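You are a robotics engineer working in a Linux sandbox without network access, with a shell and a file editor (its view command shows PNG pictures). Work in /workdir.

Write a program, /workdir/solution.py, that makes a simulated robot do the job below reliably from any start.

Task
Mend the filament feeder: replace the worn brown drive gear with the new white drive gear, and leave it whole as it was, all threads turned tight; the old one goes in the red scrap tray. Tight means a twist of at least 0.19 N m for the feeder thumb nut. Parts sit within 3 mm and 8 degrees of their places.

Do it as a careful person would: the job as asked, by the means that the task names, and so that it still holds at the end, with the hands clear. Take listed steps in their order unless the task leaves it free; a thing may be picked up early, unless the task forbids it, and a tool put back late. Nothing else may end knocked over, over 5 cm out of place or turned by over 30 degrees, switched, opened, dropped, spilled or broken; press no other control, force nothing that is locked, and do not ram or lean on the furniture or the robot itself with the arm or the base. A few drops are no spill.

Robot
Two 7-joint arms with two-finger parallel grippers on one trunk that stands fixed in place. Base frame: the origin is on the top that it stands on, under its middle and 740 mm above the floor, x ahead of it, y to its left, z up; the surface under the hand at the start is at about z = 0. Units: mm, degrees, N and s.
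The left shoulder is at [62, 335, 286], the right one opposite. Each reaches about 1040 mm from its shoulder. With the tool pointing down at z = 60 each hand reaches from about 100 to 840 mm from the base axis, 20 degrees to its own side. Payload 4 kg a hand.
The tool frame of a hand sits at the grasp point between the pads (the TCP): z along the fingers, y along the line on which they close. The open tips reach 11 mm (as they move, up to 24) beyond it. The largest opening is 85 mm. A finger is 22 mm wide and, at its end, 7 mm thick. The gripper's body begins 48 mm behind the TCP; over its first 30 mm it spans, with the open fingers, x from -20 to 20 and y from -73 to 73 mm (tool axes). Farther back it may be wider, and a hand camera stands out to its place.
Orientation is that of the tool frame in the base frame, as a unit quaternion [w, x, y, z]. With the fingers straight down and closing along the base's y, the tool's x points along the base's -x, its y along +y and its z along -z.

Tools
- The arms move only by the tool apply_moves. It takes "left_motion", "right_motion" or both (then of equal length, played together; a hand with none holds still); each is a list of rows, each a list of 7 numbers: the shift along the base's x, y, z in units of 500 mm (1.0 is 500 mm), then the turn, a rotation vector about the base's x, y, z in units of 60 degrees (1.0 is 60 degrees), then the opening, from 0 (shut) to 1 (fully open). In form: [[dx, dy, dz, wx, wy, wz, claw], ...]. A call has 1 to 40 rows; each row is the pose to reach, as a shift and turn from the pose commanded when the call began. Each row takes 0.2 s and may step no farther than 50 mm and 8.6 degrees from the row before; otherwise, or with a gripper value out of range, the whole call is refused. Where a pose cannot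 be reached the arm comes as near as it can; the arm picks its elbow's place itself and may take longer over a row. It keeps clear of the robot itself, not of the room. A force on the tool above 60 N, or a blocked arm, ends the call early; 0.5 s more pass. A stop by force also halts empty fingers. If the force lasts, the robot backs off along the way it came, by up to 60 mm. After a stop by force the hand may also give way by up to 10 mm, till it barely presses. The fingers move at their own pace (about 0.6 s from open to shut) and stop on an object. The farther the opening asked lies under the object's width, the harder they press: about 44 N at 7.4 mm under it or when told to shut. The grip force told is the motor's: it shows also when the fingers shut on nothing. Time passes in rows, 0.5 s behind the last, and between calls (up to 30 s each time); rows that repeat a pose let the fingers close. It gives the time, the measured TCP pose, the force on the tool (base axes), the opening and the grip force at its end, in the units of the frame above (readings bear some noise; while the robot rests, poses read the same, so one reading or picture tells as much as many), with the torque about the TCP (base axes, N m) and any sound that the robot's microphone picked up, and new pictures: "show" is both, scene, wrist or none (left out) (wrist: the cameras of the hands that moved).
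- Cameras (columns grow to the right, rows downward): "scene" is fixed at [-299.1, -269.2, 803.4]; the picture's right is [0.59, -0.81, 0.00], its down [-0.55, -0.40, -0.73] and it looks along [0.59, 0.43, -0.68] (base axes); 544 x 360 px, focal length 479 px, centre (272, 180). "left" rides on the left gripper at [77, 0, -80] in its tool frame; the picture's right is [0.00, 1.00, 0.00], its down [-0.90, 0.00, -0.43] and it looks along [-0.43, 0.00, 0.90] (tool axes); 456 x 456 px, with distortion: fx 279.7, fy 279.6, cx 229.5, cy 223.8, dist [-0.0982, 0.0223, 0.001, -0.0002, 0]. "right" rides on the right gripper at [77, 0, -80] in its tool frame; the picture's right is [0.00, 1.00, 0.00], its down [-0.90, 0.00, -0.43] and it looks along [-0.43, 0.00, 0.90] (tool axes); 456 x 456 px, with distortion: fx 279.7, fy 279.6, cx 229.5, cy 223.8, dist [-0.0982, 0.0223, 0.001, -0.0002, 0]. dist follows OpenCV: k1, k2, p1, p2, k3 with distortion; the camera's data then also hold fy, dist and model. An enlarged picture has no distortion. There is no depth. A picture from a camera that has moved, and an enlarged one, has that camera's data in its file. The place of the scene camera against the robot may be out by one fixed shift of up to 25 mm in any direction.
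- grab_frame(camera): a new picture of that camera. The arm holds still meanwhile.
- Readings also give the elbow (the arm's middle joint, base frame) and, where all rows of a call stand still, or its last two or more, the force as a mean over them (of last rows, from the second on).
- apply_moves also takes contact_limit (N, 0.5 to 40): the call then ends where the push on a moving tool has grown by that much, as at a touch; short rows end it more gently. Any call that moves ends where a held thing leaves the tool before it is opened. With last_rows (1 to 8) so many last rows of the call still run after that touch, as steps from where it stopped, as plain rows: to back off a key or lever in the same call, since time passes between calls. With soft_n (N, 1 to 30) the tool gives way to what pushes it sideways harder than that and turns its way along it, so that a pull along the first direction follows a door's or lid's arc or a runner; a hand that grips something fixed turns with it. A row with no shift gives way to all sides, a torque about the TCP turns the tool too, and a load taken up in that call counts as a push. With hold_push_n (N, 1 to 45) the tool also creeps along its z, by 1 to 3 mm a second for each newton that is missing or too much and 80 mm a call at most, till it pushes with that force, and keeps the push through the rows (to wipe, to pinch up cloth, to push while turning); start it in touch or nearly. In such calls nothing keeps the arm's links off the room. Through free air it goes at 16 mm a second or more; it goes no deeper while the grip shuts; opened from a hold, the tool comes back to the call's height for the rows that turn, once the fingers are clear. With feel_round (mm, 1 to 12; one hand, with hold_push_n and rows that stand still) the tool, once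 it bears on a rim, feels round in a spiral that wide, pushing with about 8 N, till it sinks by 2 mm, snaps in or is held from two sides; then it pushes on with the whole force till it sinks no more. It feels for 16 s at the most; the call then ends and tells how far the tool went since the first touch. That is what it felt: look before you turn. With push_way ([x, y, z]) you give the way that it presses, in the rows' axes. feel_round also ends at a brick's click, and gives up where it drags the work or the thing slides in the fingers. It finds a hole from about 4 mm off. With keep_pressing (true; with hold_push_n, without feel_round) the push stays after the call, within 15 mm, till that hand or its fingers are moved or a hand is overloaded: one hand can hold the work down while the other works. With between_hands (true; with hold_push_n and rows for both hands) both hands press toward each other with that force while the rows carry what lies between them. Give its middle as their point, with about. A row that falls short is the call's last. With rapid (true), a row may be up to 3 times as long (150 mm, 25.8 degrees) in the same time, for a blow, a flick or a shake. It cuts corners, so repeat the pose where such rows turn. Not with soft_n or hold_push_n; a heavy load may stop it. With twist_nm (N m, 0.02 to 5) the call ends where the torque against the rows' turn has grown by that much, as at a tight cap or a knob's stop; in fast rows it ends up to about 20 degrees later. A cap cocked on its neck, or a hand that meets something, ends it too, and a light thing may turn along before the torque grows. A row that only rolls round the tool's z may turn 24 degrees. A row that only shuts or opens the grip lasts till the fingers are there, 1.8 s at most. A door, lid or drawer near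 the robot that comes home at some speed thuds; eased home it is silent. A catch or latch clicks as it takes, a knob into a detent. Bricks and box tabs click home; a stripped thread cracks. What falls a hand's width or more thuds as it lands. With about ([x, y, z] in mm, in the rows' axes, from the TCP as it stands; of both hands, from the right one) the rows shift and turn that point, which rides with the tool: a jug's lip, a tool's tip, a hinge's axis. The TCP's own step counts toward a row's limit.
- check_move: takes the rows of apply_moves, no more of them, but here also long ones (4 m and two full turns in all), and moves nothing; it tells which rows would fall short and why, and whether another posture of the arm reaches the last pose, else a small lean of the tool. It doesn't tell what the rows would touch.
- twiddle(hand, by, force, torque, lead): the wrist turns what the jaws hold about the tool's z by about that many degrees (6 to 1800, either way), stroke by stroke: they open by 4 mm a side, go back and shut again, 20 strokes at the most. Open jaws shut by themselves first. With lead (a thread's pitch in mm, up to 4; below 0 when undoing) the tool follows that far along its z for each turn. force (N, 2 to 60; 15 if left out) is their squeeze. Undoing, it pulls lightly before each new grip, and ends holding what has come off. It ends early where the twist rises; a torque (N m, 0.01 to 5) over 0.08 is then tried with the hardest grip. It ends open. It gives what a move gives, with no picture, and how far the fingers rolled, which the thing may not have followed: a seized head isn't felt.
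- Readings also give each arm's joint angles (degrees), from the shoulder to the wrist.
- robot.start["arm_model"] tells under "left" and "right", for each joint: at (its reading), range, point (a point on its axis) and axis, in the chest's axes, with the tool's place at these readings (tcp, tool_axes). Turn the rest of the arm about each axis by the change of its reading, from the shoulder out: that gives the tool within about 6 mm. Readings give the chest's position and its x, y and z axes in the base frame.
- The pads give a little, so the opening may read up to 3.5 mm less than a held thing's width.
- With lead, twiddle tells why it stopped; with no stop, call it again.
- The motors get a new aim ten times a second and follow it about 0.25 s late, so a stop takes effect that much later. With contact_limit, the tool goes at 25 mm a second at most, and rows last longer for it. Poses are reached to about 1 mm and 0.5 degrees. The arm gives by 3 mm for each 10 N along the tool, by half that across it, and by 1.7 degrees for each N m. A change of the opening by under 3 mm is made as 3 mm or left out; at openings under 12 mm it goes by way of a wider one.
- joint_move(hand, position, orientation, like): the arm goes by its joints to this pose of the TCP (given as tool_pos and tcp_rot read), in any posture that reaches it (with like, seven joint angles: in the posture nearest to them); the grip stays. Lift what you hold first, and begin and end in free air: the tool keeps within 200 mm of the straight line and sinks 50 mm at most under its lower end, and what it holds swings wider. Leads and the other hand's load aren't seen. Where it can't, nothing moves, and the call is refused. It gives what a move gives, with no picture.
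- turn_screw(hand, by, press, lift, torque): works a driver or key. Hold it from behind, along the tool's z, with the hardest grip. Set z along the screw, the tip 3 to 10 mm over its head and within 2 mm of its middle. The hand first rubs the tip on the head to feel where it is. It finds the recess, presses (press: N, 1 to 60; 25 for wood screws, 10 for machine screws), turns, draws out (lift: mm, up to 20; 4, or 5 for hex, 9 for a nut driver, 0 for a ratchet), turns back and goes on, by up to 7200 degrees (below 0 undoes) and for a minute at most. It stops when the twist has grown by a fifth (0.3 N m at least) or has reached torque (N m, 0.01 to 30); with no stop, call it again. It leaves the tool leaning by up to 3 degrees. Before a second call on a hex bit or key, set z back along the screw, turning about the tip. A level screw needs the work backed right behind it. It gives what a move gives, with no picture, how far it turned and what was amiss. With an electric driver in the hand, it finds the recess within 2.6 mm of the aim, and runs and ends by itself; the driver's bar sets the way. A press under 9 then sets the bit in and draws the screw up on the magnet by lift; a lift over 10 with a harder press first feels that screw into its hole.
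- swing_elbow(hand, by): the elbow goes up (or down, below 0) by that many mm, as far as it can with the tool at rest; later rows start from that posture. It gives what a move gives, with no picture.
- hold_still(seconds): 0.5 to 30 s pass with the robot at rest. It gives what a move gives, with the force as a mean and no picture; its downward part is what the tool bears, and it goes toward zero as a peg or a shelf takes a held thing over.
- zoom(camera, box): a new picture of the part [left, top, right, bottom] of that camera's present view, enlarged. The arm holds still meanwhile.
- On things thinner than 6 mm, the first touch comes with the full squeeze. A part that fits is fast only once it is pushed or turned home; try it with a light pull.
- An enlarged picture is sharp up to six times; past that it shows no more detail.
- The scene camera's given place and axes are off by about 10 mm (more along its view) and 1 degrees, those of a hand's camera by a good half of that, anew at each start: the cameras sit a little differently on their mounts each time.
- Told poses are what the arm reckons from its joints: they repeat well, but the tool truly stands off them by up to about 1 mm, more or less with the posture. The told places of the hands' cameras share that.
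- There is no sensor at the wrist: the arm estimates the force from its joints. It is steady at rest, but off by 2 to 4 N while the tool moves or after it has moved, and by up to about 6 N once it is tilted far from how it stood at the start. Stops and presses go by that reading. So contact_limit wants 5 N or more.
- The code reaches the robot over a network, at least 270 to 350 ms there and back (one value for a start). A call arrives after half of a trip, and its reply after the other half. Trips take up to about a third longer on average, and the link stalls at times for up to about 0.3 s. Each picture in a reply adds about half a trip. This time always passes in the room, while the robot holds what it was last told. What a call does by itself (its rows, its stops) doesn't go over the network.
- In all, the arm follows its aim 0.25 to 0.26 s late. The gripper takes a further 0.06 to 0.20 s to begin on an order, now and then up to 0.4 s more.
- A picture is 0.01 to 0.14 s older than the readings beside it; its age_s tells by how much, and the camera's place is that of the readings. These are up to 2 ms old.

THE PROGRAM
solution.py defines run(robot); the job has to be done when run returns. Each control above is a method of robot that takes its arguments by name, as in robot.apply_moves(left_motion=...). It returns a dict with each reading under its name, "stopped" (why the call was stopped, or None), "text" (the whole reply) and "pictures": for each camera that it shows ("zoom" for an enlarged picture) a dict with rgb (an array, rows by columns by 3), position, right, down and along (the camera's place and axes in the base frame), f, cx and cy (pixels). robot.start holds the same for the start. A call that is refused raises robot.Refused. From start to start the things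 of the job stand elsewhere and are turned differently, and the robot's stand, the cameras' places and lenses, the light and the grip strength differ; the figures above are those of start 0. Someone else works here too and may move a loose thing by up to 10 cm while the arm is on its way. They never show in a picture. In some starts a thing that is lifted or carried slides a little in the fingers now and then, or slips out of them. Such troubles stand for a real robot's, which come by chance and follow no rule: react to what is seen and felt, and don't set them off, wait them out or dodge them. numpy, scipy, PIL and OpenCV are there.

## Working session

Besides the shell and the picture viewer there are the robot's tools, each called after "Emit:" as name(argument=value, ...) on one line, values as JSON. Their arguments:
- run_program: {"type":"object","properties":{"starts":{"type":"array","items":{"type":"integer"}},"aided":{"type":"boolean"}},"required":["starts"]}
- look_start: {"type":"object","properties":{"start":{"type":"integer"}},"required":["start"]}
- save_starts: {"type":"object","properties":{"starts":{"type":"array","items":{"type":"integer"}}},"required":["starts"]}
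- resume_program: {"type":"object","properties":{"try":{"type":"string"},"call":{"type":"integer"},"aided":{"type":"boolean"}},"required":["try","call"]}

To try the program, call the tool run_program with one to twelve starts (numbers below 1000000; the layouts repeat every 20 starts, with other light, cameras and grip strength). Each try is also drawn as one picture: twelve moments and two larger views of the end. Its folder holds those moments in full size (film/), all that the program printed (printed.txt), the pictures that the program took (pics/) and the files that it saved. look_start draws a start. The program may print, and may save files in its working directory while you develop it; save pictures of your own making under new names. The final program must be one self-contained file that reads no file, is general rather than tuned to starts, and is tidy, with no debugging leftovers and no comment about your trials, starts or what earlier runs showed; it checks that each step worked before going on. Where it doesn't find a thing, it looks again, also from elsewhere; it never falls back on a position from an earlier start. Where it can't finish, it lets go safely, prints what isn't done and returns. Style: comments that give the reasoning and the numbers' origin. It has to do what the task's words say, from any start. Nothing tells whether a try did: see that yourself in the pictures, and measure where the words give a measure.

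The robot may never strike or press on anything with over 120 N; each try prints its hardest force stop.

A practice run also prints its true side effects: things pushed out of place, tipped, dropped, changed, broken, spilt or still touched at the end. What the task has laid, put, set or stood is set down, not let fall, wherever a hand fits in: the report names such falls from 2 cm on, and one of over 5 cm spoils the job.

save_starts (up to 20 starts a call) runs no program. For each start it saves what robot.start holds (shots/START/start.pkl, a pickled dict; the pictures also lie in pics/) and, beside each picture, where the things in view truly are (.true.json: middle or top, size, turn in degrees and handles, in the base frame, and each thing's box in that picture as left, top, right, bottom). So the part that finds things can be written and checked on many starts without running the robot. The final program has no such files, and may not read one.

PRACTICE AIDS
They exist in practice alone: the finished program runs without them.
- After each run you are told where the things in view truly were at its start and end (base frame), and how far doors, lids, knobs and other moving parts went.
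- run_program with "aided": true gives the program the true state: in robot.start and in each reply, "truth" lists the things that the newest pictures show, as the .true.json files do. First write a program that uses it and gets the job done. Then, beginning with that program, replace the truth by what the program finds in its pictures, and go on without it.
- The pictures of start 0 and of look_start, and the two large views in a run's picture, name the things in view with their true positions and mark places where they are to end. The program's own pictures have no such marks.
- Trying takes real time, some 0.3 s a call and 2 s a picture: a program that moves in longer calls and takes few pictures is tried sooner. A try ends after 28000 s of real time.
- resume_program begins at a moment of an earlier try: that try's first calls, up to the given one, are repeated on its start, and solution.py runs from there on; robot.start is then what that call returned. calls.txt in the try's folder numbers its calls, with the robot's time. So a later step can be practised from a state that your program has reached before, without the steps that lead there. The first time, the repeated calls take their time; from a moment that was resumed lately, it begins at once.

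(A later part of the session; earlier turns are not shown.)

View /workdir/runs/045_start510/film.png

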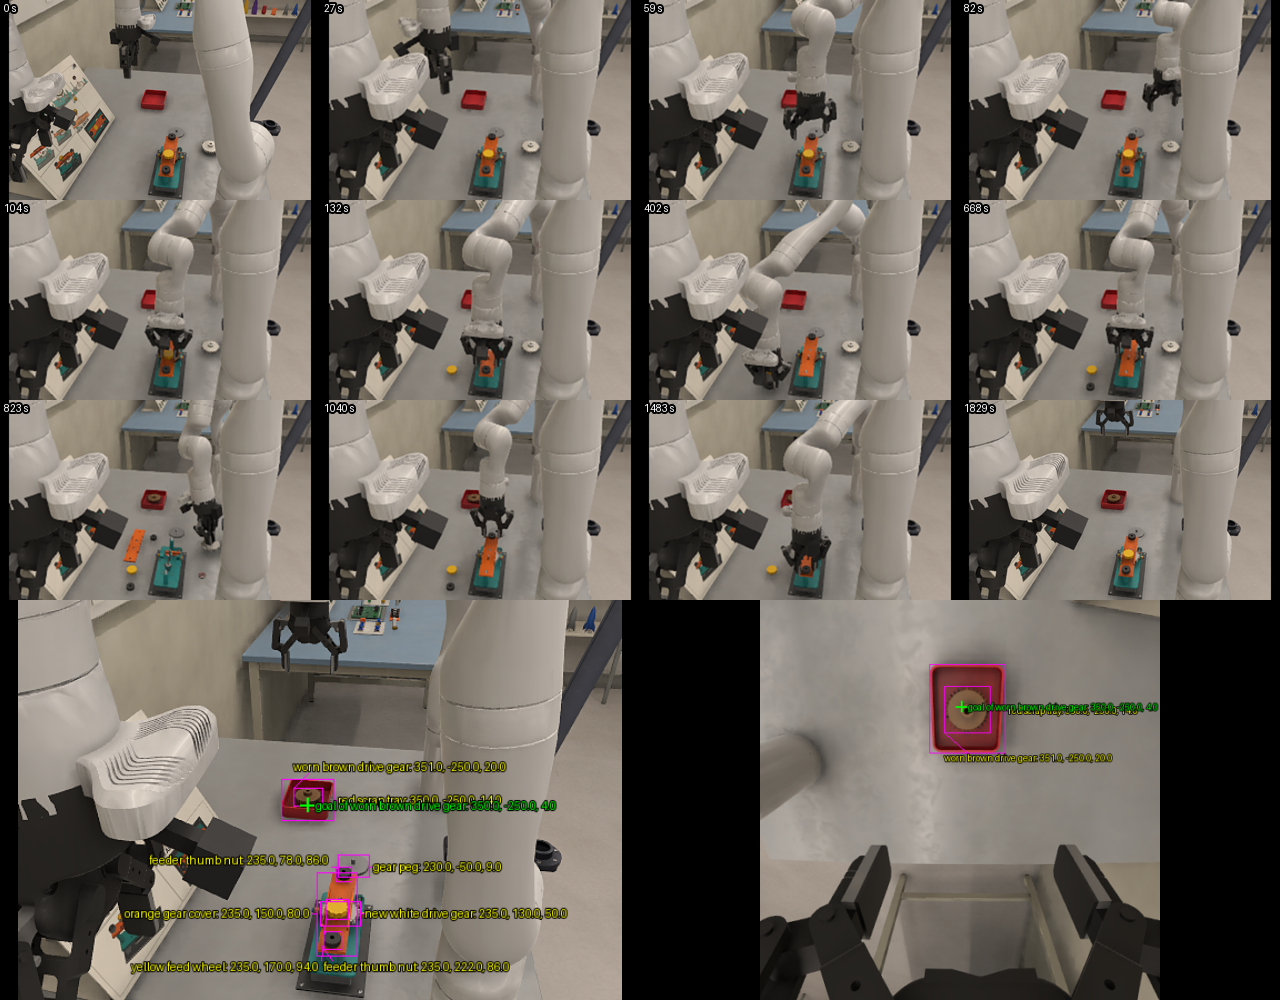

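Emit:
run_program(starts=[512,513,514,515,516,517,518,519], aided=false)

```text
start 512: the program ran to its end; ended at 996 s after 418 calls; force stops 0; side effects: none; picture: runs/047_start512/film.png
truly, at the start (base frame, mm): orange gear cover middle [185.0, 150.0, 80.0], turned -90.0 degrees; feeder thumb nut middle [185.0, 222.0, 86.0], turned -90.0 degrees; feeder thumb nut middle [185.0, 78.0, 86.0], turned -90.0 degrees; yellow feed wheel middle [185.0, 170.0, 94.0], turned -90.0 degrees; worn brown drive gear middle [185.0, 130.0, 50.0], turned -90.0 degrees; red scrap tray inside top [300.0, -250.0, 4.0], turned -90.0 degrees; leaflet middle [489.0, 179.0, 133.0], turned -98.0 degrees; gear peg middle [180.0, -50.0, 9.0], turned -90.0 degrees; red scrap tray middle [300.0, -250.0, 14.0], turned -90.0 degrees
truly, at the end (base frame, mm): steel pinion middle [185.0, 170.0, 46.0], turned -58.0 degrees; new white drive gear middle [185.0, 130.0, 50.0], turned 131.0 degrees; thrust bearing middle [185.0, 130.0, 69.0], turned -90.0 degrees; orange gear cover middle [349.0, 211.0, 6.0], turned -89.0 degrees; feeder thumb nut middle [281.0, 282.0, 7.0], turned 90.0 degrees; feeder thumb nut middle [269.0, -60.0, 7.0], turned 86.0 degrees; yellow feed wheel middle [260.0, 0.0, 10.0], turned -90.0 degrees; worn brown drive gear middle [300.0, -250.0, 20.0], turned -94.0 degrees; red scrap tray inside top [300.0, -250.0, 4.0], turned -90.0 degrees; leaflet middle [489.0, 179.0, 133.0], turned -98.0 degrees; gear peg middle [180.0, -50.0, 9.0], turned -90.0 degrees
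Stopped: the hand has no room there or does not reach. Not done: fit the gear cover; fit the thumb nut by the gear; fit the thumb nut by the wheel; retighten the thumb nut by the gear; retighten the thumb nut by the wheel; fit the feed wheel; see that the old gear is still in the tray.

start 513: the program ran to its end; ended at 1641 s after 587 calls; force stops 0; side effects: none; picture: runs/047_start513/film.png
truly, at the start (base frame, mm): new white drive gear middle [107.0, 72.0, 16.0], turned -142.0 degrees; orange gear cover middle [235.0, 150.0, 80.0], turned -90.0 degrees; feeder thumb nut middle [235.0, 222.0, 86.0], turned -90.0 degrees; feeder thumb nut middle [235.0, 78.0, 86.0], turned -90.0 degrees; yellow feed wheel middle [235.0, 170.0, 94.0], turned -90.0 degrees; worn brown drive gear middle [235.0, 130.0, 50.0], turned -90.0 degrees; red scrap tray inside top [350.0, -250.0, 4.0], turned -90.0 degrees; gear peg middle [230.0, -50.0, 9.0], turned -90.0 degrees; leaflet middle [576.0, 273.0, 133.0], turned -83.0 degrees; red scrap tray middle [350.0, -250.0, 14.0], turned -90.0 degrees
truly, at the end (base frame, mm): new white drive gear middle [235.0, 130.0, 50.0], turned -112.0 degrees; orange gear cover middle [236.0, 150.0, 80.0], turned -90.0 degrees; feeder thumb nut middle [235.0, 222.0, 86.0], turned -116.0 degrees; feeder thumb nut middle [235.0, 78.0, 86.0], turned 64.0 degrees; yellow feed wheel middle [235.0, 170.0, 94.0], turned -91.0 degrees; worn brown drive gear middle [350.0, -250.0, 20.0], turned -91.0 degrees; red scrap tray inside top [350.0, -250.0, 4.0], turned -90.0 degrees; red scrap tray middle [350.0, -250.0, 14.0], turned -90.0 degrees; gear peg middle [230.0, -50.0, 9.0], turned -90.0 degrees
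The feeder is mended and the old gear is in the scrap tray.

start 514: the program ran to its end; ended at 1732 s after 602 calls; force stops 0; side effects: none; picture: runs/047_start514/film.png
truly, at the start (base frame, mm): new white drive gear middle [136.0, -32.0, 16.0], turned -20.0 degrees; orange gear cover middle [235.0, 150.0, 80.0], turned -90.0 degrees; feeder thumb nut middle [235.0, 222.0, 86.0], turned -90.0 degrees; feeder thumb nut middle [235.0, 78.0, 86.0], turned -90.0 degrees; yellow feed wheel middle [235.0, 170.0, 94.0], turned -90.0 degrees; worn brown drive gear middle [235.0, 130.0, 50.0], turned -90.0 degrees; red scrap tray inside top [350.0, -250.0, 4.0], turned -90.0 degrees; gear peg middle [230.0, -50.0, 9.0], turned -90.0 degrees; leaflet middle [619.0, 182.0, 133.0], turned -86.0 degrees; red scrap tray middle [350.0, -250.0, 14.0], turned -90.0 degrees
truly, at the end (base frame, mm): new white drive gear middle [235.0, 130.0, 50.0], turned -20.0 degrees; orange gear cover middle [235.0, 150.0, 80.0], turned -90.0 degrees; feeder thumb nut middle [235.0, 222.0, 86.0], turned -124.0 degrees; feeder thumb nut middle [235.0, 78.0, 86.0], turned 67.0 degrees; yellow feed wheel middle [235.0, 170.0, 94.0], turned -91.0 degrees; worn brown drive gear middle [350.0, -250.0, 20.0], turned -90.0 degrees; red scrap tray inside top [350.0, -250.0, 4.0], turned -90.0 degrees; red scrap tray middle [350.0, -250.0, 14.0], turned -90.0 degrees; gear peg middle [230.0, -50.0, 9.0], turned -90.0 degrees
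The feeder is mended and the old gear is in the scrap tray.

start 515: the program ran to its end; ended at 1681 s after 582 calls; force stops 0; side effects: none; picture: runs/047_start515/film.png
truly, at the start (base frame, mm): new white drive gear middle [85.0, 112.0, 16.0], turned 77.0 degrees; orange gear cover middle [185.0, 200.0, 80.0], turned -90.0 degrees; feeder thumb nut middle [185.0, 272.0, 86.0], turned -90.0 degrees; feeder thumb nut middle [185.0, 128.0, 86.0], turned -90.0 degrees; yellow feed wheel middle [185.0, 220.0, 94.0], turned -90.0 degrees; worn brown drive gear middle [185.0, 180.0, 50.0], turned -90.0 degrees; red scrap tray inside top [300.0, -200.0, 4.0], turned -90.0 degrees; leaflet middle [486.0, 123.0, 133.0], turned -81.0 degrees; gear peg middle [180.0, 0.0, 9.0], turned -90.0 degrees; red scrap tray middle [300.0, -200.0, 14.0], turned -90.0 degrees
truly, at the end (base frame, mm): new white drive gear middle [185.0, 179.0, 50.0], turned 77.0 degrees; orange gear cover middle [186.0, 200.0, 80.0], turned -90.0 degrees; feeder thumb nut middle [185.0, 272.0, 86.0], turned -114.0 degrees; feeder thumb nut middle [185.0, 128.0, 86.0], turned 64.0 degrees; yellow feed wheel middle [185.0, 220.0, 94.0], turned -92.0 degrees; worn brown drive gear middle [301.0, -199.0, 20.0], turned -91.0 degrees; red scrap tray inside top [300.0, -200.0, 4.0], turned -90.0 degrees; red scrap tray middle [300.0, -200.0, 14.0], turned -90.0 degrees; gear peg middle [180.0, 0.0, 9.0], turned -90.0 degrees
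The feeder is mended and the old gear is in the scrap tray.

start 516: the program ran to its end; ended at 1728 s after 623 calls; force stops 0; side effects: none; picture: runs/047_start516/film.png
truly, at the start (base frame, mm): new white drive gear middle [92.0, -124.0, 16.0], turned -34.0 degrees; orange gear cover middle [235.0, 50.0, 80.0], turned -90.0 degrees; feeder thumb nut middle [235.0, 122.0, 86.0], turned -90.0 degrees; feeder thumb nut middle [235.0, -22.0, 86.0], turned -90.0 degrees; yellow feed wheel middle [235.0, 70.0, 94.0], turned -90.0 degrees; worn brown drive gear middle [235.0, 30.0, 50.0], turned -90.0 degrees; red scrap tray inside top [350.0, -350.0, 4.0], turned -90.0 degrees; leaflet middle [578.0, 128.0, 133.0], turned -92.0 degrees; red scrap tray middle [350.0, -350.0, 14.0], turned -90.0 degrees; gear peg middle [230.0, -150.0, 9.0], turned -90.0 degrees
truly, at the end (base frame, mm): orange gear cover middle [235.0, 50.0, 80.0], turned -90.0 degrees; feeder thumb nut middle [235.0, 122.0, 86.0], turned 59.0 degrees; feeder thumb nut middle [235.0, -22.0, 86.0], turned 62.0 degrees; yellow feed wheel middle [235.0, 70.0, 94.0], turned -91.0 degrees; worn brown drive gear middle [350.0, -351.0, 20.0], turned -89.0 degrees; red scrap tray inside top [350.0, -350.0, 4.0], turned -90.0 degrees; red scrap tray middle [350.0, -350.0, 14.0], turned -90.0 degrees; gear peg middle [230.0, -150.0, 9.0], turned -90.0 degrees
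The feeder is mended and the old gear is in the scrap tray.

start 517: the program ran to its end; ended at 1692 s after 583 calls; force stops 0; side effects: none; picture: runs/047_start517/film.png
truly, at the start (base frame, mm): new white drive gear middle [277.0, 30.0, 16.0], turned 103.0 degrees; orange gear cover middle [185.0, 200.0, 80.0], turned -90.0 degrees; feeder thumb nut middle [185.0, 272.0, 86.0], turned -90.0 degrees; feeder thumb nut middle [185.0, 128.0, 86.0], turned -90.0 degrees; yellow feed wheel middle [185.0, 220.0, 94.0], turned -90.0 degrees; worn brown drive gear middle [185.0, 180.0, 50.0], turned -90.0 degrees; red scrap tray inside top [300.0, -200.0, 4.0], turned -90.0 degrees; leaflet middle [463.0, 156.0, 133.0], turned -80.0 degrees; gear peg middle [180.0, 0.0, 9.0], turned -90.0 degrees; red scrap tray middle [300.0, -200.0, 14.0], turned -90.0 degrees
truly, at the end (base frame, mm): new white drive gear middle [185.0, 180.0, 50.0], turned 103.0 degrees; orange gear cover middle [185.0, 200.0, 80.0], turned -90.0 degrees; feeder thumb nut middle [185.0, 272.0, 86.0], turned -118.0 degrees; feeder thumb nut middle [185.0, 128.0, 86.0], turned 64.0 degrees; yellow feed wheel middle [185.0, 220.0, 94.0], turned -90.0 degrees; worn brown drive gear middle [301.0, -199.0, 20.0], turned -88.0 degrees; red scrap tray inside top [300.0, -200.0, 4.0], turned -90.0 degrees; red scrap tray middle [300.0, -200.0, 14.0], turned -90.0 degrees; gear peg middle [180.0, 0.0, 9.0], turned -90.0 degrees
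The feeder is mended and the old gear is in the scrap tray.

start 518: the program ran to its end; ended at 1751 s after 617 calls; force stops 0; side effects: none; picture: runs/047_start518/film.png
truly, at the start (base frame, mm): steel pinion middle [185.0, 70.0, 46.0], turned -72.0 degrees; new white drive gear middle [257.0, -182.0, 16.0], turned 87.0 degrees; orange gear cover middle [185.0, 50.0, 80.0], turned -90.0 degrees; feeder thumb nut middle [185.0, 122.0, 86.0], turned -90.0 degrees; feeder thumb nut middle [185.0, -22.0, 86.0], turned -90.0 degrees; yellow feed wheel middle [185.0, 70.0, 94.0], turned -90.0 degrees; worn brown drive gear middle [185.0, 30.0, 50.0], turned -90.0 degrees; red scrap tray inside top [300.0, -350.0, 4.0], turned -90.0 degrees; leaflet middle [524.0, -56.0, 133.0], turned -78.0 degrees; gear peg middle [180.0, -150.0, 9.0], turned -90.0 degrees; red scrap tray middle [300.0, -350.0, 14.0], turned -90.0 degrees
truly, at the end (base frame, mm): steel pinion middle [185.0, 70.0, 46.0], turned -72.0 degrees; new white drive gear middle [185.0, 29.0, 50.0], turned 88.0 degrees; orange gear cover middle [185.0, 50.0, 80.0], turned -90.0 degrees; feeder thumb nut middle [185.0, 122.0, 86.0], turned -155.0 degrees; feeder thumb nut middle [185.0, -22.0, 86.0], turned 50.0 degrees; yellow feed wheel middle [185.0, 70.0, 94.0], turned -90.0 degrees; worn brown drive gear middle [300.0, -350.0, 20.0], turned -90.0 degrees; red scrap tray inside top [300.0, -350.0, 4.0], turned -90.0 degrees; red scrap tray middle [300.0, -350.0, 14.0], turned -90.0 degrees; gear peg middle [180.0, -150.0, 9.0], turned -90.0 degrees
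The feeder is mended and the old gear is in the scrap tray.

start 519: the program ran to its end; ended at 1721 s after 584 calls; force stops 0; side effects: none; picture: runs/047_start519/film.png
truly, at the start (base frame, mm): new white drive gear middle [314.0, 74.0, 16.0], turned -106.0 degrees; orange gear cover middle [185.0, 150.0, 80.0], turned -90.0 degrees; feeder thumb nut middle [185.0, 222.0, 86.0], turned -90.0 degrees; feeder thumb nut middle [185.0, 78.0, 86.0], turned -90.0 degrees; yellow feed wheel middle [185.0, 170.0, 94.0], turned -90.0 degrees; worn brown drive gear middle [185.0, 130.0, 50.0], turned -90.0 degrees; red scrap tray inside top [300.0, -250.0, 4.0], turned -90.0 degrees; leaflet middle [583.0, 186.0, 133.0], turned -97.0 degrees; gear peg middle [180.0, -50.0, 9.0], turned -90.0 degrees
truly, at the end (base frame, mm): new white drive gear middle [185.0, 130.0, 50.0], turned -105.0 degrees; orange gear cover middle [185.0, 150.0, 80.0], turned -90.0 degrees; feeder thumb nut middle [185.0, 222.0, 86.0], turned -128.0 degrees; feeder thumb nut middle [185.0, 78.0, 86.0], turned 63.0 degrees; yellow feed wheel middle [185.0, 170.0, 94.0], turned -91.0 degrees; worn brown drive gear middle [300.0, -250.0, 20.0], turned -88.0 degrees; red scrap tray inside top [300.0, -250.0, 4.0], turned -90.0 degrees; red scrap tray middle [300.0, -250.0, 14.0], turned -90.0 degrees; gear peg middle [180.0, -50.0, 9.0], turned -90.0 degrees
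The feeder is mended and the old gear is in the scrap tray.
```

```bash
cd /workdir; cmp solution.py dev/solution_final_v3.py && echo same; tail -60 runs/047_start512/calls.txt; ls runs/047_start512/pics | tail -20
```

```text
same
359 883.6 s apply_moves
360 884.0 s check_move
361 885.7 s apply_moves
362 887.0 s hold_still
363 887.4 s zoom
364 888.0 s check_move
365 889.7 s apply_moves
366 890.1 s grab_frame
367 890.7 s check_move
368 895.0 s apply_moves
369 895.4 s grab_frame
370 896.2 s check_move
371 897.9 s apply_moves
372 899.3 s hold_still
373 899.6 s zoom
374 901.1 s apply_moves
375 901.5 s check_move
376 902.6 s apply_moves
377 903.9 s hold_still
378 904.3 s zoom
379 905.7 s apply_moves
380 908.1 s apply_moves
381 909.2 s apply_moves
382 910.2 s apply_moves
383 912.4 s apply_moves
384 924.1 s joint_move
385 924.5 s check_move
386 928.6 s apply_moves
387 929.9 s hold_still
388 930.3 s zoom
389 932.9 s apply_moves
390 934.7 s apply_moves
391 935.8 s apply_moves
392 941.6 s joint_move
393 942.1 s check_move
394 946.1 s apply_moves
395 947.6 s hold_still
396 947.9 s zoom
397 950.5 s apply_moves
398 952.3 s apply_moves
399 958.2 s joint_move
400 958.6 s check_move
401 961.9 s apply_moves
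402 963.3 s hold_still
403 963.6 s zoom
404 965.4 s apply_moves
405 971.4 s joint_move
406 971.8 s check_move
407 975.3 s apply_moves
408 976.7 s hold_still
409 977.0 s zoom
410 979.6 s apply_moves
411 985.5 s joint_move
412 986.0 s check_move
413 990.0 s apply_moves
414 991.8 s apply_moves
415 992.9 s apply_moves
416 994.2 s hold_still
417 994.7 s zoom
418 996.1 s apply_moves
399_zoom.json
399_zoom.png
402_right.json
402_right.png
405_right.json
405_right.png
409_zoom.json
409_zoom.png
415_zoom.json
415_zoom.png
425_zoom.json
425_zoom.png
433_zoom.json
433_zoom.png
441_zoom.json
441_zoom.png
447_zoom.json
447_zoom.png
455_zoom.json
455_zoom.png
```

View /workdir/runs/047_start512/film.png

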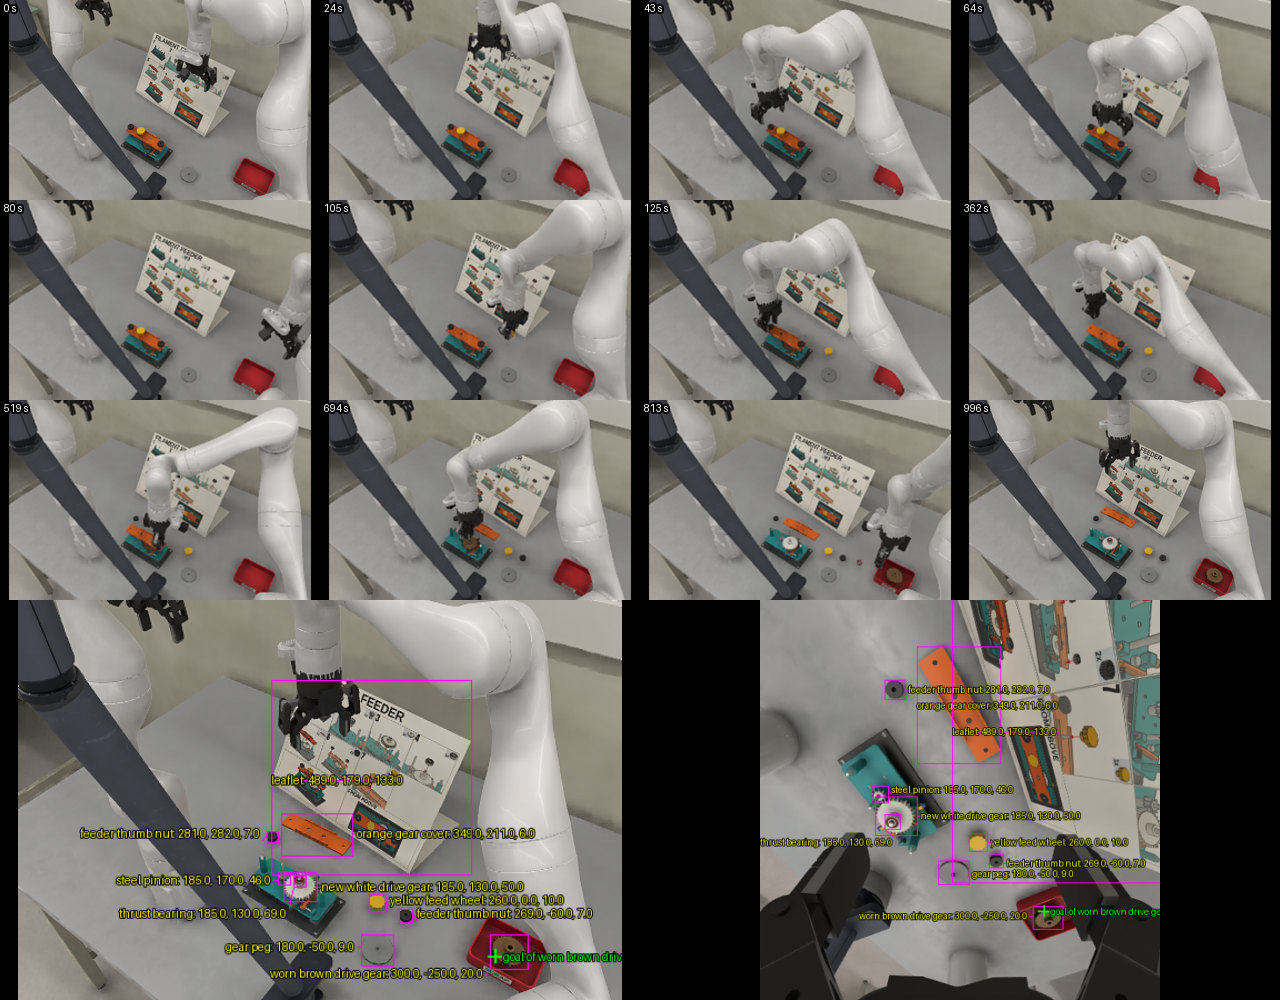

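```bash
cd /workdir; cat src/g_workplace.py
```

```text
# ---------------------------------------------------------------------------
# The workplace: what stands where, how to get there, and how to find things
# ---------------------------------------------------------------------------

# A wire model on its thing matches 0.4 to 0.85; on anything else it stays under this.
MATCHED = 0.29
# How high a small thing that is no part of the job may stand; the spare gear's peg is 18 mm.
SMALL = 20.0


class Workplace:
    """The right arm, with what it has seen of the bench."""

    def __init__(self, robot):
        self.arm, self.other_arm = Arm(robot, 'right'), Arm(robot, 'left')
        self.camera = Camera(self.arm)
        self.fixed = np.zeros(BENCH.shape, np.float32)
        self.feeder_place, self.feeder_heading = None, None
        self.things = []
        # The part in the fingers, and its foot and axes in tool axes.
        self.held, self.hold_position, self.hold_rotation = None, None, None
        self.lean_error = 0.0

    def on_feeder(self, station, z):
        return self.feeder_place + turn('z', self.feeder_heading) @ [station, 0, z]

    # ----- Room for the hand -----

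    def chart(self, views):
        """Draws the height map of all that stays where it is."""
        fixed = carve(views)
        # The table ends at a wall, in the last row where it shows over more than a hand's width.
        table_end = np.flatnonzero((fixed == 0).sum(1) * BENCH.step > 80).max(initial=0)
        # The views cannot see behind the feeder, the tray and the robot; their real shapes stand in for that.
        feet = (self.arm.foot, self.other_arm.foot, np.zeros(3))
        known = BENCH.box(self.feeder_place, self.feeder_heading, 270, 180) | (BENCH.cells[..., 0] < 70)
        for foot in feet:
            known |= BENCH.disc(foot, 130)
        for view in views:
            for centre, angle in rectangles(view, 'red', TRAY.height, *TRAY.boxes[0][:2]):
                known |= BENCH.box(centre, angle, 180, 160)
        # Nor can they tell how high a small thing is. Under 130 mm across, it only marks the table as taken.
        cores = ndimage.distance_transform_edt((fixed > 0) & ~known) * BENCH.step > 65
        low = known | (ndimage.distance_transform_edt(~cores) * BENCH.step > 100)
        fixed[low] = np.minimum(fixed[low], 1)
        fixed[table_end:] = WALL
        for foot in feet:
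            fixed[BENCH.disc(foot, 48)] = TALL
        for length, width, top in FEEDER_BOXES:
            stamp(fixed, BENCH.box(self.feeder_place, self.feeder_heading, length, width), top)
        for station, radius, top in FEEDER_POSTS:
            stamp(fixed, BENCH.disc(self.on_feeder(station, 0), radius), top)
        self.fixed = fixed

    def heights(self, margin, without=None):
        """The height map with the loose things in it, each widened by `margin`."""
        heights = self.fixed.copy()
        for thing in self.things:
            if thing.position is not None and thing not in (without, self.held):
                for cells, top in footprints(thing):
                    stamp(heights, cells, top)
        size = 2 * round(margin / BENCH.step) + 1
        return cv2.dilate(heights, cv2.getStructuringElement(cv2.MORPH_ELLIPSE, (size, size)))

    def underside(self, opening, loaded=True):
        """Points of the hand, and of what it holds, in tool axes."""
        points = hand_points(self.arm.width if self.held else opening)
        if self.held and loaded:
            points = np.vstack([points, self.held.shape.bulk() @ self.hold_rotation.T + self.hold_position])
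        return points

    @staticmethod
    def headroom(heights, points, pose):
        points = points @ posture(*pose[1:]).T + pose[0]
        return float((points[:, 2] - heights[BENCH.index(points)]).min())

    def route(self, goal, opening, heights):
        """Up, across and down to a pose, crossing 10 mm over whatever is on the way."""
        start, points = self.arm.pose, self.underside(max(opening, self.arm.opening))
        level = self.arm.between((at_height(start[0], 0), *start[1:]), (at_height(goal[0], 0), *goal[1:]), 10, 6)
        cruise = 10 - min(self.headroom(heights, points, pose) for pose in level)
        return [(at_height(pose[0], max(cruise, pose[0][2])), *pose[1:]) for pose in (start, goal)] + [goal]

    def travel(self, goals, opening=0.0, without=None, above=0.0):
        """Goes to `above` mm over the first of these poses that has room and is in reach, and gives that pose.

        Only the hand needs room there: what it holds is meant to touch.
        """
        tight, loose = self.heights(2, without), np.maximum(self.heights(10), SMALL)
        points, detours = self.underside(opening, loaded=False), []

        def routes():
            for position, bearing, lean in goals:
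                goal = (position, self.arm.unwound(bearing, position), lean)
                if goal[1] is not None and self.headroom(tight, points, goal) > -0.5:
                    way = self.route((position + above * UP, *goal[1:]), opening, loose) + [goal]
                    # 190 mm clears the feeder with any load; a higher way is a last resort.
                    if way[1][0][2] <= max(190, position[2] + above + 1):
                        yield way
                    elif way[1][0][2] < 2 * TALL:
                        detours.append(way)
            yield from sorted(detours, key=lambda way: way[1][0][2])

        step = CARRY_STEP if self.held else FREE_STEP
        if abs(self.arm.lean) > 20:
            # Leaning far over, the arm has little reach to spare.
            upright = self.route((self.arm.position + 30 * UP, self.arm.bearing, 0.0), opening, loose)[1]
            self.arm.rise(upright[0][2], step)
            self.arm.move(self.arm.position, lean=0.0, step=step)
        self.arm.tidy_elbow()
        # Close to its foot the arm would only flip again.
        if self.arm.flipped and not self.held and gap(self.arm.position, self.arm.foot) > 280:
            self.arm.unflip()
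        way = next((way for way in routes() if self.arm.can_go(way)), None)
        if way is None:
            if self.arm.flipped:
                self.arm.unflip()
            raise OutOfReach('the hand has no room there or does not reach')
        self.arm.rise(way[0][0][2], step)
        if not self.held:
            self.arm.opening = opening
        self.arm.move(*way[1], step=step)
        if way[1][0][2] > way[2][0][2] + 1:
            self.arm.move(*way[2], step=step)
        return way[3]

    def bearings(self, first=None):
        """Bearings all round, the nearest to `first` first; along the feeder if none is given."""
        first = self.feeder_heading if first is None else first
        return [first + turned for turned in sorted(range(-180, 180, 30), key=abs)]

    # ----- Looking -----

    def look_down_on(self, point, distance, aside=0.0, bearings=None):
        """Brings the camera over a point, `aside` mm past it, as near to `distance` as there is room."""
        opening = self.arm.opening if self.held else WIDEST
        self.travel(((point + (distance + higher) * UP - posture(bearing) @ (self.camera.offset - [aside, 0, 0]),
                      bearing, 0.0) for higher in (0, 40, 100, 200) for bearing in bearings or self.bearings()),
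                    opening)

    def survey(self, second_round=False):
        """Pictures of the whole bench, with the hand and its load over the tallest thing."""
        if not self.held:
            self.arm.opening = WIDEST
        self.arm.rise(TALL + 50)
        if self.arm.flipped:
            self.arm.unflip()
        # Looking away from the robot, then back at it from farther out, all within the 600 mm that the
        # upright hand reaches with ease at this height. The fingers hide each picture's lower corners.
        stops = [(340, -380, 130), (310, -160, 170), (270, 40, 180), (240, 225, 180),
                 (380, 160, 20), (410, -80, 10), (420, -330, 0)]
        views = []
        for x, y, bearing in stops:
            position = np.array([x, y, TALL + 50.0]) + second_round * np.array([35, -45, 0])
            pose = (position, self.arm.unwound(bearing, position), 0.0)
            self.arm.tidy_elbow()
            if pose[1] is not None and self.arm.can_go([pose]):
                self.arm.move(*pose)
                views.append(self.camera.whole())
        return views

    def find_feeder(self):
        """Finds the feeder, and with it how the camera sits on its mount."""
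        for second_round in (False, True):
            views, guesses = self.survey(second_round), []
            for view in views:
                yellow = coloured(view, 'yellow')
                # The wheel tells the cover's two ends apart; the pictures on the leaflet are too small.
                for centre, angle in rectangles(view, 'orange', 79, *COVER.boxes[0][:2]):
                    for turned in (angle, angle + 180):
                        rim = WHEEL_TOP.placed(centre, turn('z', turned)).points
                        share = sample(yellow, view.project((rim + rim.mean(0)) / 2)).mean()
                        # The steepest view has the least error from the heights.
                        if share > 0.5:
                            guesses.append((gap(centre, view.position), centre, turned))
            for _, place, turned in sorted(guesses, key=lambda guess: guess[0])[:2]:
                self.feeder_place, self.feeder_heading = place, wrap(turned)
                self.chart(views)
                if self.calibrate():
                    for view in views:
                        view.remount(self.camera.mount)
                    self.chart(views)
                    return views
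        raise Trouble('the feeder was not found')

    def calibrate(self):
        """Fits the feeder's place and the camera's mount together.

        The told camera is off by about 6 mm, the parts need half a millimetre. The
        views differ in bearing, height and place so that no error can pass for another.
        """
        guess = (self.feeder_place, turn('z', self.feeder_heading))
        views, sightings = [], []
        for station, z, turned in ((0, 250, 0), (50, 175, -10), (50, 175, -80), (0, 175, -150), (0, 250, -150),
                                   (-50, 175, -80), (-50, 175, 10)):
            try:
                self.travel([(self.on_feeder(station, z + higher), bearing, 0.0) for higher in (0, 50)
                             for bearing in self.bearings(self.feeder_heading + turned)[:5]], WIDEST)
            except Trouble:
                continue
            view = self.camera.close(CLOSED_FEEDER.placed(*guess).points, 18)
            views.append(view)
            # The whole feeder may show too large or turned; its small pieces are found one by one in spite of that.
            for piece in FEEDER_PIECES:
                wires = piece.placed(*guess)
                pixels = view.project(wires.points + view.search(wires, 22))
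                if view.inside(pixels).mean() > 0.8:
                    sightings.append((view, piece.points[::6], pixels[::6]))
        if len(views) < 4:
            return False

        def placing(values):
            for view in views:
                view.remount(values)
            return at_height(values[6:8], 0), turn('z', values[8])

        def model(values):
            placed = CLOSED_FEEDER.placed(*placing(values))
            return [(view, placed) for view in views]

        def misses(values):
            place, rotation = placing(values)
            return np.concatenate([(view.project(points @ rotation.T + place) - pixels).ravel() / 2
                                   for view, points, pixels in sightings] + [(values - start) / spread])

        start = np.r_[np.zeros(6), self.feeder_place[:2], self.feeder_heading]
        spread = np.array([6, 6, 10, 1, 1, 1, 15, 15, 5])
        rough = least_squares(misses, least_squares(misses, start, loss='soft_l1').x, loss='cauchy').x
        values = fit_edges(model, rough, spread, (7, 5, 4, 3, 2))
        # Over all views the true feeder matches by 0.55 and more.
        if np.mean([view.match(placed.only(view.inside(view.project(placed.points))))[0]
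                    for view, placed in model(values)]) < 0.45:
            return False
        self.camera.mount = values[:6]
        self.feeder_place, self.feeder_heading = at_height(values[6:8], 0), values[8]
        return True

    def has_colour(self, thing, view, position, rotation):
        """Whether the picture shows the thing's colour where the thing would be."""
        points = (0.75 * (thing.shape.bulk() - thing.shape.middle) + thing.shape.middle) @ rotation.T + position
        pixels = view.project(points)
        return sample(coloured(view, thing.colour), pixels[view.inside(pixels)]).sum() > 0.15 * len(points)

    def accept(self, thing, view, match, position, rotation):
        """Takes a fitted pose for the thing's if it matches and is not its twin's."""
        middle = position + rotation @ thing.shape.middle
        twins = [other for other in self.things if other is not thing and other.shape is thing.shape
                 and other.position is not None and np.linalg.norm(other.middle - middle) < 8]
        if match < MATCHED or twins or not self.has_colour(thing, view, position, rotation):
            return False
        thing.position, thing.rotation, thing.dropped = position, rotation, False
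        return True

    def see_standing(self, thing, foot):
        """Looks from above whether the thing stands upright near this place."""
        shape = thing.shape
        top = foot + shape.height * UP
        if shape.boxes:
            self.look_down_on(top, 230, aside=shape.radius - 45)
            view = self.camera.close(top, shape.radius + 30)
            # An oblong looks the same both ways round; it is taken to have turned the least.
            was = heading(thing.rotation[:, 0])
            guesses = [(centre + foot[2] * UP, was + wrap(angle - was, 180) + around(4.5, 1.5)) for centre, angle
                       in rectangles(view, thing.colour, top[2], *shape.boxes[0][:2])]
        else:
            self.look_down_on(top, 190)
            view = self.camera.close(top, shape.radius + 16)
            guesses = [(foot, heading(thing.rotation[:, 0]) + np.array(shape.spins()))]
        steps = around(10, 1.6 * view.pixel_size(top))
        for place, angles in guesses:
            _, position, rotation = best_pose(shape, view, place, [turn('z', angle) for angle in angles],
                                              lattice(steps, steps, [0]))
            if self.accept(thing, view, *fit_pose(shape, [view], position, rotation, [2, 2, 0.01, 0.01, 0.01, 5])):
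                thing.mounted = False
                return True
        return False

    def see_lying(self, thing, foot):
        """Looks from three sides whether the thing lies near this place, any way up and at any height."""
        shape, point, views, taken = thing.shape, foot + thing.shape.middle, [], []
        distance = 150 + 1.5 * shape.radius
        for turned in (0, -120, 120):
            try:
                self.look_down_on(point, distance, aside=0.4 * distance,
                                  bearings=[bearing for bearing in self.bearings(self.feeder_heading + turned)
                                            if all(abs(wrap(bearing - other)) > 50 for other in taken)])
            except Trouble:
                continue
            views.append(self.camera.close(point, shape.radius + 25))
            taken.append(self.arm.bearing)
        if len(views) < 2:
            return False
        match, position, rotation = any_pose(shape, thing.colour, views, point)
        if shape is BEARING:
            # Its two faces are alike.
            position, rotation = min(shape.either_way_up(position, rotation), key=lambda pose: tilt(pose[1]))
        if tilt(rotation) <= UPRIGHT:
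            rotation = turn('z', heading(rotation[:, 0]))
        # Three views give the height to about 3 mm; the table's is known better.
        lowest = (shape.bulk() @ rotation.T + position)[:, 2].min()
        if lowest < (6 if self.heights(0, thing)[BENCH.index(position + rotation @ shape.middle)] <= 1 else 2.5):
            position = position - lowest * UP
        if not self.accept(thing, views[0], match, position, rotation):
            return False
        thing.mounted = isinstance(thing, Part) and not thing.tipped and gap(position, thing.post.place) < 2.5
        return True

    def see_mounted(self, part, approach=True):
        """Looks whether the part is on its shaft or stud, and how high. The camera's slant shows the height."""
        shape, post = part.shape, part.post
        seat = at_height(post.place, part.seat)
        if approach:
            self.travel([(at_height(seat, z), bearing, 0.0) for z in (165, 205) for bearing in self.bearings()], WIDEST)
        view = self.camera.close([seat, at_height(seat, post.top + shape.height)], shape.radius + 4)
        rotations = [turn('z', heading(part.rotation[:, 0]) + spin) for spin in shape.spins()]
        # With the hand turned round, the arm's millimetre of error shows twice.
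        shifts = lattice(around(0.6, 0.3), around(2.4, 0.3), np.arange(-1, post.top - part.seat + 1, 0.4))
        _, position, rotation = best_pose(shape, view, seat, rotations, shifts @ turn('z', self.arm.bearing).T)
        match, position, rotation = fit_pose(shape, [view], position, rotation, [0.5, 0.5, 3, 0.5, 0.5, 5])
        # The part is on the axis, so what the fit puts off it along the sight line is really height.
        sight = view.position - position - shape.height * UP
        position = at_height(seat, position[2] - sight[2] * ((position - seat)[:2] @ sight[:2]) / (sight[:2] @ sight[:2]))
        if post.bearing is None and position[2] < part.seat + 3:
            # Until the post's place has been noted, its error shows as a false height of up to 2 mm.
            position = seat
        if self.accept(part, view, match, position, turn('z', heading(rotation[:, 0]))):
            part.mounted = True
            return True
        return False

    def unexplained(self, thing, view):
        """The thing's colour in a picture, faded where it is likely to be something else's.

        That is a twin's, a shade of another coloured thing, or the table's own gleam or shadow.
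        """
        share = 1 - 0.7 * bare_table(view)
        for other in self.things:
            if other not in (thing, self.held) and other.position is not None:
                alike = 0.0 if other.colour == thing.colour else 0.2 if {other.colour, thing.colour} <= set(HUES) else 1.0
                outline = other.shape.outline(view, other.position, other.rotation)
                share[ndimage.binary_dilation(outline, iterations=2)] *= alike
        return share * coloured(view, thing.colour)

    def search(self, thing, views, tried, near=None):
        """Takes a close look at the likeliest patches in these pictures, and adds those that are not it to `tried`."""
        # A thing may lie on the table or on top of the feeder, but not on the leaflet or the robot.
        # The feeder's base plate is a mere ledge, and as dark as a nut.
        length, width, ledge = FEEDER_BOXES[0]
        feeder = BENCH.box(self.feeder_place, self.feeder_heading, length, width)
        ground = self.heights(0, thing) * feeder
        weights = np.where(feeder, ground > ledge, self.fixed < 60).astype(np.float32)
        if near is not None:
            weights *= np.where(BENCH.disc(near, 130), 1.0, 0.6)
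        raised, masks = 0.7 * thing.shape.height, [self.unexplained(thing, view) for view in views]
        places = [place - raised * UP for place in patches(views, masks, thing.shape.radius, ground + raised, weights)
                  if all(gap(place, other) > 10 for other in tried)][:4]
        # From straight above, a part on its head can pass for one on its foot.
        for look in (self.see_lying,) if thing.dropped else (self.see_standing, self.see_lying):
            for place in places:
                try:
                    if look(thing, place):
                        return True
                except Trouble:
                    continue
        tried += places
        return False

    def locate(self, thing):
        """Makes sure where a thing is: where it was left, else near there, else anywhere on the bench."""
        last, mounted, tried = thing.position, thing.mounted, []
        if last is not None:
            thing.dropped |= thing.tipped
            if self.see_mounted(thing) if mounted else not thing.dropped and self.see_standing(thing, last):
                return
            thing.position, thing.mounted, thing.dropped = None, False, thing.dropped or mounted
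            # A part that is loose on its post may have tipped on the post's end.
            if (isinstance(thing, Part) and gap(last, thing.post.place) < 10
                    and self.see_lying(thing, at_height(last, thing.rest))):
                return
            views = []
            for turned in (0, -120):
                self.look_down_on(at_height(last, 0), 330, aside=60, bearings=self.bearings(self.feeder_heading + turned))
                views.append(self.camera.whole())
            if self.search(thing, views, tried, last):
                return
        if not any(self.search(thing, self.survey(second_round), tried, last) for second_round in (False, True)):
            raise Trouble(f'the {thing.name} was not found')


def stamp(heights, cells, top):
    heights[cells] = np.maximum(heights[cells], top)


def footprints(thing):
    """The cells that a loose thing covers, each lot with its top."""
    shape, foot = thing.shape, thing.position
    if thing.tipped:
        return [(BENCH.disc(thing.middle, shape.radius), thing.bulk()[:, 2].max())]
    return ([(BENCH.box(foot, heading(thing.rotation[:, 0]), length, width), foot[2] + top)
             for length, width, top in shape.boxes]
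            + [(BENCH.disc(foot, radius), foot[2] + top) for radius, _, top in shape.full_drums()])
```

```bash
cd /workdir; cat src/e_bench.py; sed -n 27,60p src/f_arm.py; ls runs/047_start512/pics | head -50; cat runs/047_start512/pics/402_right.json; ls dev
```

```text
# ---------------------------------------------------------------------------
# The bench from above: colours, free table, and how high things stand
# ---------------------------------------------------------------------------

class Grid:
    """Level cells over a part of the bench: rows along x, columns along y."""

    def __init__(self, low, high, step):
        self.low, self.step = np.array(low[:2], float), step
        xs, ys = (np.arange(low[k], high[k] + step / 2, step) for k in range(2))
        self.shape = (len(xs), len(ys))
        self.cells = lattice(xs, ys, [0]).reshape(*self.shape, 3)

    def index(self, points):
        cell = np.rint((np.asarray(points)[..., :2] - self.low) / self.step).astype(int)
        return tuple(np.clip(cell[..., k], 0, self.shape[k] - 1) for k in range(2))

    def flatten(self, view, image, z):
        """This view's image as it would look from straight above, for things at height z (one in all, or one a cell)."""
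        return sample(image, view.project(self.cells + np.multiply.outer(z, UP)))

    def disc(self, centre, radius):
        return np.hypot(self.cells[..., 0] - centre[0], self.cells[..., 1] - centre[1]) <= radius

    def box(self, centre, angle, length, width):
        local = (self.cells - at_height(centre, 0)) @ turn('z', angle)
        return (abs(local[..., 0]) <= length / 2) & (abs(local[..., 1]) <= width / 2)


# All that the arm can get at in front of the robot, and a hand's width round it.
BENCH = Grid((-100, -620), (760, 620), 2.0)
# Over the leaflet on its stand (266 mm), the tallest thing on the bench.
TALL = 280
# Higher than the hand gets.
WALL = 2000

# The table's red, green and blue in plain light, against their mean: a slightly warm grey.
TABLE_GREY = np.array([1.02, 1.01, 0.97])
# Hue and its tolerance (degrees), least and most saturation in that light. The bounds
# leave room for shadow and gleam.
HUES = {'red': (-3, 14, 0.5, 1.0), 'orange': (19, 10, 0.55, 1.0), 'yellow': (46, 14, 0.45, 1.0),
        'brown': (27, 12, 0.33, 0.68), 'dark red': (0, 18, 0.35, 1.0)}


def coloured(view, colour):
    """For each pixel, from 0 to 1, whether it has this colour."""
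    hue, saturation, value = np.moveaxis(cv2.cvtColor(view.rgb.astype(np.float32) / 255, cv2.COLOR_RGB2HSV), -1, 0)
    if colour in HUES:
        middle, spread, least, most = HUES[colour]
        return ((abs(wrap(hue - middle)) <= spread) & (saturation >= least) & (saturation <= most)
                & (value > 0.15)).astype(np.float32)
    # Black and white go by the grey table, which fills most of any picture's lighter half.
    share = value / np.percentile(value, 65)
    ramp = (share - 0.95) / 0.3 if colour == 'white' else (0.75 - share) / 0.25
    return (np.clip(ramp, 0, 1) * (saturation < 0.35)).astype(np.float32)


def bare_table(view):
    """The pixels that show table: the largest stretch that no sharp edge crosses."""
    dx, dy = view.gradients()
    slope = np.sqrt((dx * dx + dy * dy).mean(2))
    # The table's grain and the camera's noise set the median; outlines stand well over it.
    floor = max(0.7, np.median(slope))
    labels, _ = ndimage.label(slope > 2.6 * floor, np.ones((3, 3)))
    edges = np.isin(labels, labels[slope > 5.5 * floor])
    # Edges are widened by 5 pixels to seal their gaps, and the table then gets 4 of them back.
    labels, _ = ndimage.label(ndimage.distance_transform_edt(~edges) > 5)
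    table = labels == 1 + np.bincount(labels.ravel())[1:].argmax()
    return (ndimage.distance_transform_edt(~table) <= 4).astype(np.float32)


def carve(views):
    """How high anything can stand in each cell of the bench.

    Where a view sees table through a point in the air, that point is empty. What
    no view has seen through counts as tall.
    """
    coarse = Grid(BENCH.low, BENCH.cells[-1, -1], 2 * BENCH.step)
    tables = [bare_table(view) for view in views]
    heights = np.full(coarse.shape, TALL, np.float32)
    unseen = np.ones(coarse.shape, bool)
    for z in range(0, TALL, 10):
        points = coarse.cells[unseen] + z * UP
        votes = np.sum([sample(table, view.project(points)) > 0.5 for view, table in zip(views, tables)], 0)
        # One view alone may miss a flat grey thing, so bare table takes two.
        empty = votes >= (2 if z == 0 else 1)
        heights[coarse.index(points[empty])] = z
        unseen[coarse.index(points[empty])] = False
    return heights[coarse.index(BENCH.cells)]


def rectangles(view, colour, z, length, width):
    """Centre and heading of each patch of this colour that has about this size at height z."""
    mask = BENCH.flatten(view, coloured(view, colour), z) > 0.5
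    # Closing bridges what stands on the patch, such as the wheel on the cover.
    labels, _ = ndimage.label(cv2.morphologyEx(mask.astype(np.uint8), cv2.MORPH_CLOSE, np.ones((7, 7))))
    for label in np.flatnonzero(np.bincount(labels.ravel())[1:] * BENCH.step ** 2 > 0.4 * length * width) + 1:
        centre, sides, angle = cv2.minAreaRect(BENCH.cells[labels == label][:, :2].astype(np.float32))
        # A seen side wall makes a patch larger, a blurred rim smaller.
        if -14 < max(sides) - length < 24 and -10 < min(sides) - width < 28:
            yield at_height(centre, 0), angle + (90 if sides[1] > sides[0] else 0)


def patches(views, masks, radius, z, weights):
    """Places, the likeliest first, where a patch of this radius stands out in the views' masks at the cells' heights z."""
    size, scores = radius / BENCH.step, []
    for view, mask in zip(views, masks):
        mask = BENCH.flatten(view, mask, z) * weights
        # Blurred by half its radius, even an oblong has one peak, at its middle.
        inner, outer = (cv2.GaussianBlur(mask, (0, 0), share * size, borderType=cv2.BORDER_CONSTANT)
                        for share in (0.5, 1.0))
        scores.append(np.maximum(inner - outer, 0))
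    # Two views must agree where there are two, which fades what lies at other heights.
    score = np.sort(scores, 0)[-2:].mean(0)
    peaks = (score == ndimage.maximum_filter(score, round(2 * size))) & (score > 0.04)
    return (BENCH.cells[peaks] + np.outer(z[peaks], UP))[np.argsort(-score[peaks])]
def finger_reach(opening):
    """How far the tips stand beyond the TCP; measured by touching the table."""
    return float(np.interp(opening, [32, 40, 60, WIDEST], [24, 23, 19.5, 11]))


def hand_points(opening):
    """Points on the hand's underside, in tool axes."""
    half, tips = opening / 2, finger_reach(opening)

    def slab(x_low, x_high, y_low, y_high, z):
        xs = np.linspace(x_low, x_high, 2 + int((x_high - x_low) / 5))
        ys = np.linspace(y_low, y_high, 2 + int((y_high - y_low) / 5))
        return lattice(xs, np.r_[ys, -ys], [z])

    return np.vstack([
        slab(-11, 11, half, half + 8, tips), slab(-12, 12, half, half + 16, tips - 12),  # fingers
        slab(-16, 16, half, half + 32, tips - 35), slab(-20, 20, 0, min(half + 48, 73), -36),  # their links
        slab(-60, 45, 0, 40, -75), slab(45, 110, 0, 20, -66),  # body and camera
        *(ring(58, z).points for z in (-130, -200, -280))])  # wrist


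class Arm:
    """One arm, steered by position, bearing and lean from its measured pose."""

    def __init__(self, robot, side):
        self.robot, self.side, self.reading = robot, side, robot.start
        self.foot = np.add(robot.start['chest position'], robot.start['arm_model'][side]['point'][0])
        self.opening = WIDEST
        self.heard = ''

    def read(self, name):
        return np.array(self.reading[f'{self.side}_{name}'], float)

    @property
000_left.json
000_left.png
000_right.json
000_right.png
000_scene.json
000_scene.png
007_right.json
007_right.png
011_right.json
011_right.png
015_right.json
015_right.png
018_right.json
018_right.png
024_right.json
024_right.png
027_right.json
027_right.png
031_right.json
031_right.png
037_zoom.json
037_zoom.png
042_zoom.json
042_zoom.png
047_zoom.json
047_zoom.png
052_zoom.json
052_zoom.png
057_zoom.json
057_zoom.png
062_zoom.json
062_zoom.png
067_zoom.json
067_zoom.png
072_zoom.json
072_zoom.png
077_zoom.json
077_zoom.png
082_zoom.json
082_zoom.png
089_zoom.json
089_zoom.png
093_zoom.json
093_zoom.png
100_zoom.json
100_zoom.png
111_zoom.json
111_zoom.png
118_zoom.json
118_zoom.png
{"position": [302.1, 222.0, 330.1], "right": [1.0, 0.0068, -0.005], "down": [0.0083, -0.9039, 0.4277], "along": [-0.0016, -0.4278, -0.9039], "f": 279.7, "cx": 229.5, "cy": 223.8, "fy": 279.6, "dist": [-0.0982, 0.0223, 0.001, -0.0002, 0], "model": "radial", "age_s": 0.079}again.py
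anyeval.py
anyfeat.py
anyfit.py
anyset.py
anytest.py
base.py
build.sh
c1.py
c2.py
camstats.py
chaos.py
e1.py
e10.py
e11.py
e12.py
e13.py
e2.py
e3.py
e4.py
e5.py
e6.py
e7.py
e8.py
e9.py
ed.py
endtorque.py
lib.py
m1.py
m2.py
m3.py
m4.py
m5.py
maps.py
mont.py
mount0.npy
nuts.py
probe_tight.py
resume.py
searcheval.py
show.py
solution_final_v1.py
solution_final_v2.py
solution_final_v3.py
t1.py
t2.py
t3.py
t4.py
t5.py
t6.py
t7.py
torque.py
walleval.py
wrap.py
x1.py
```

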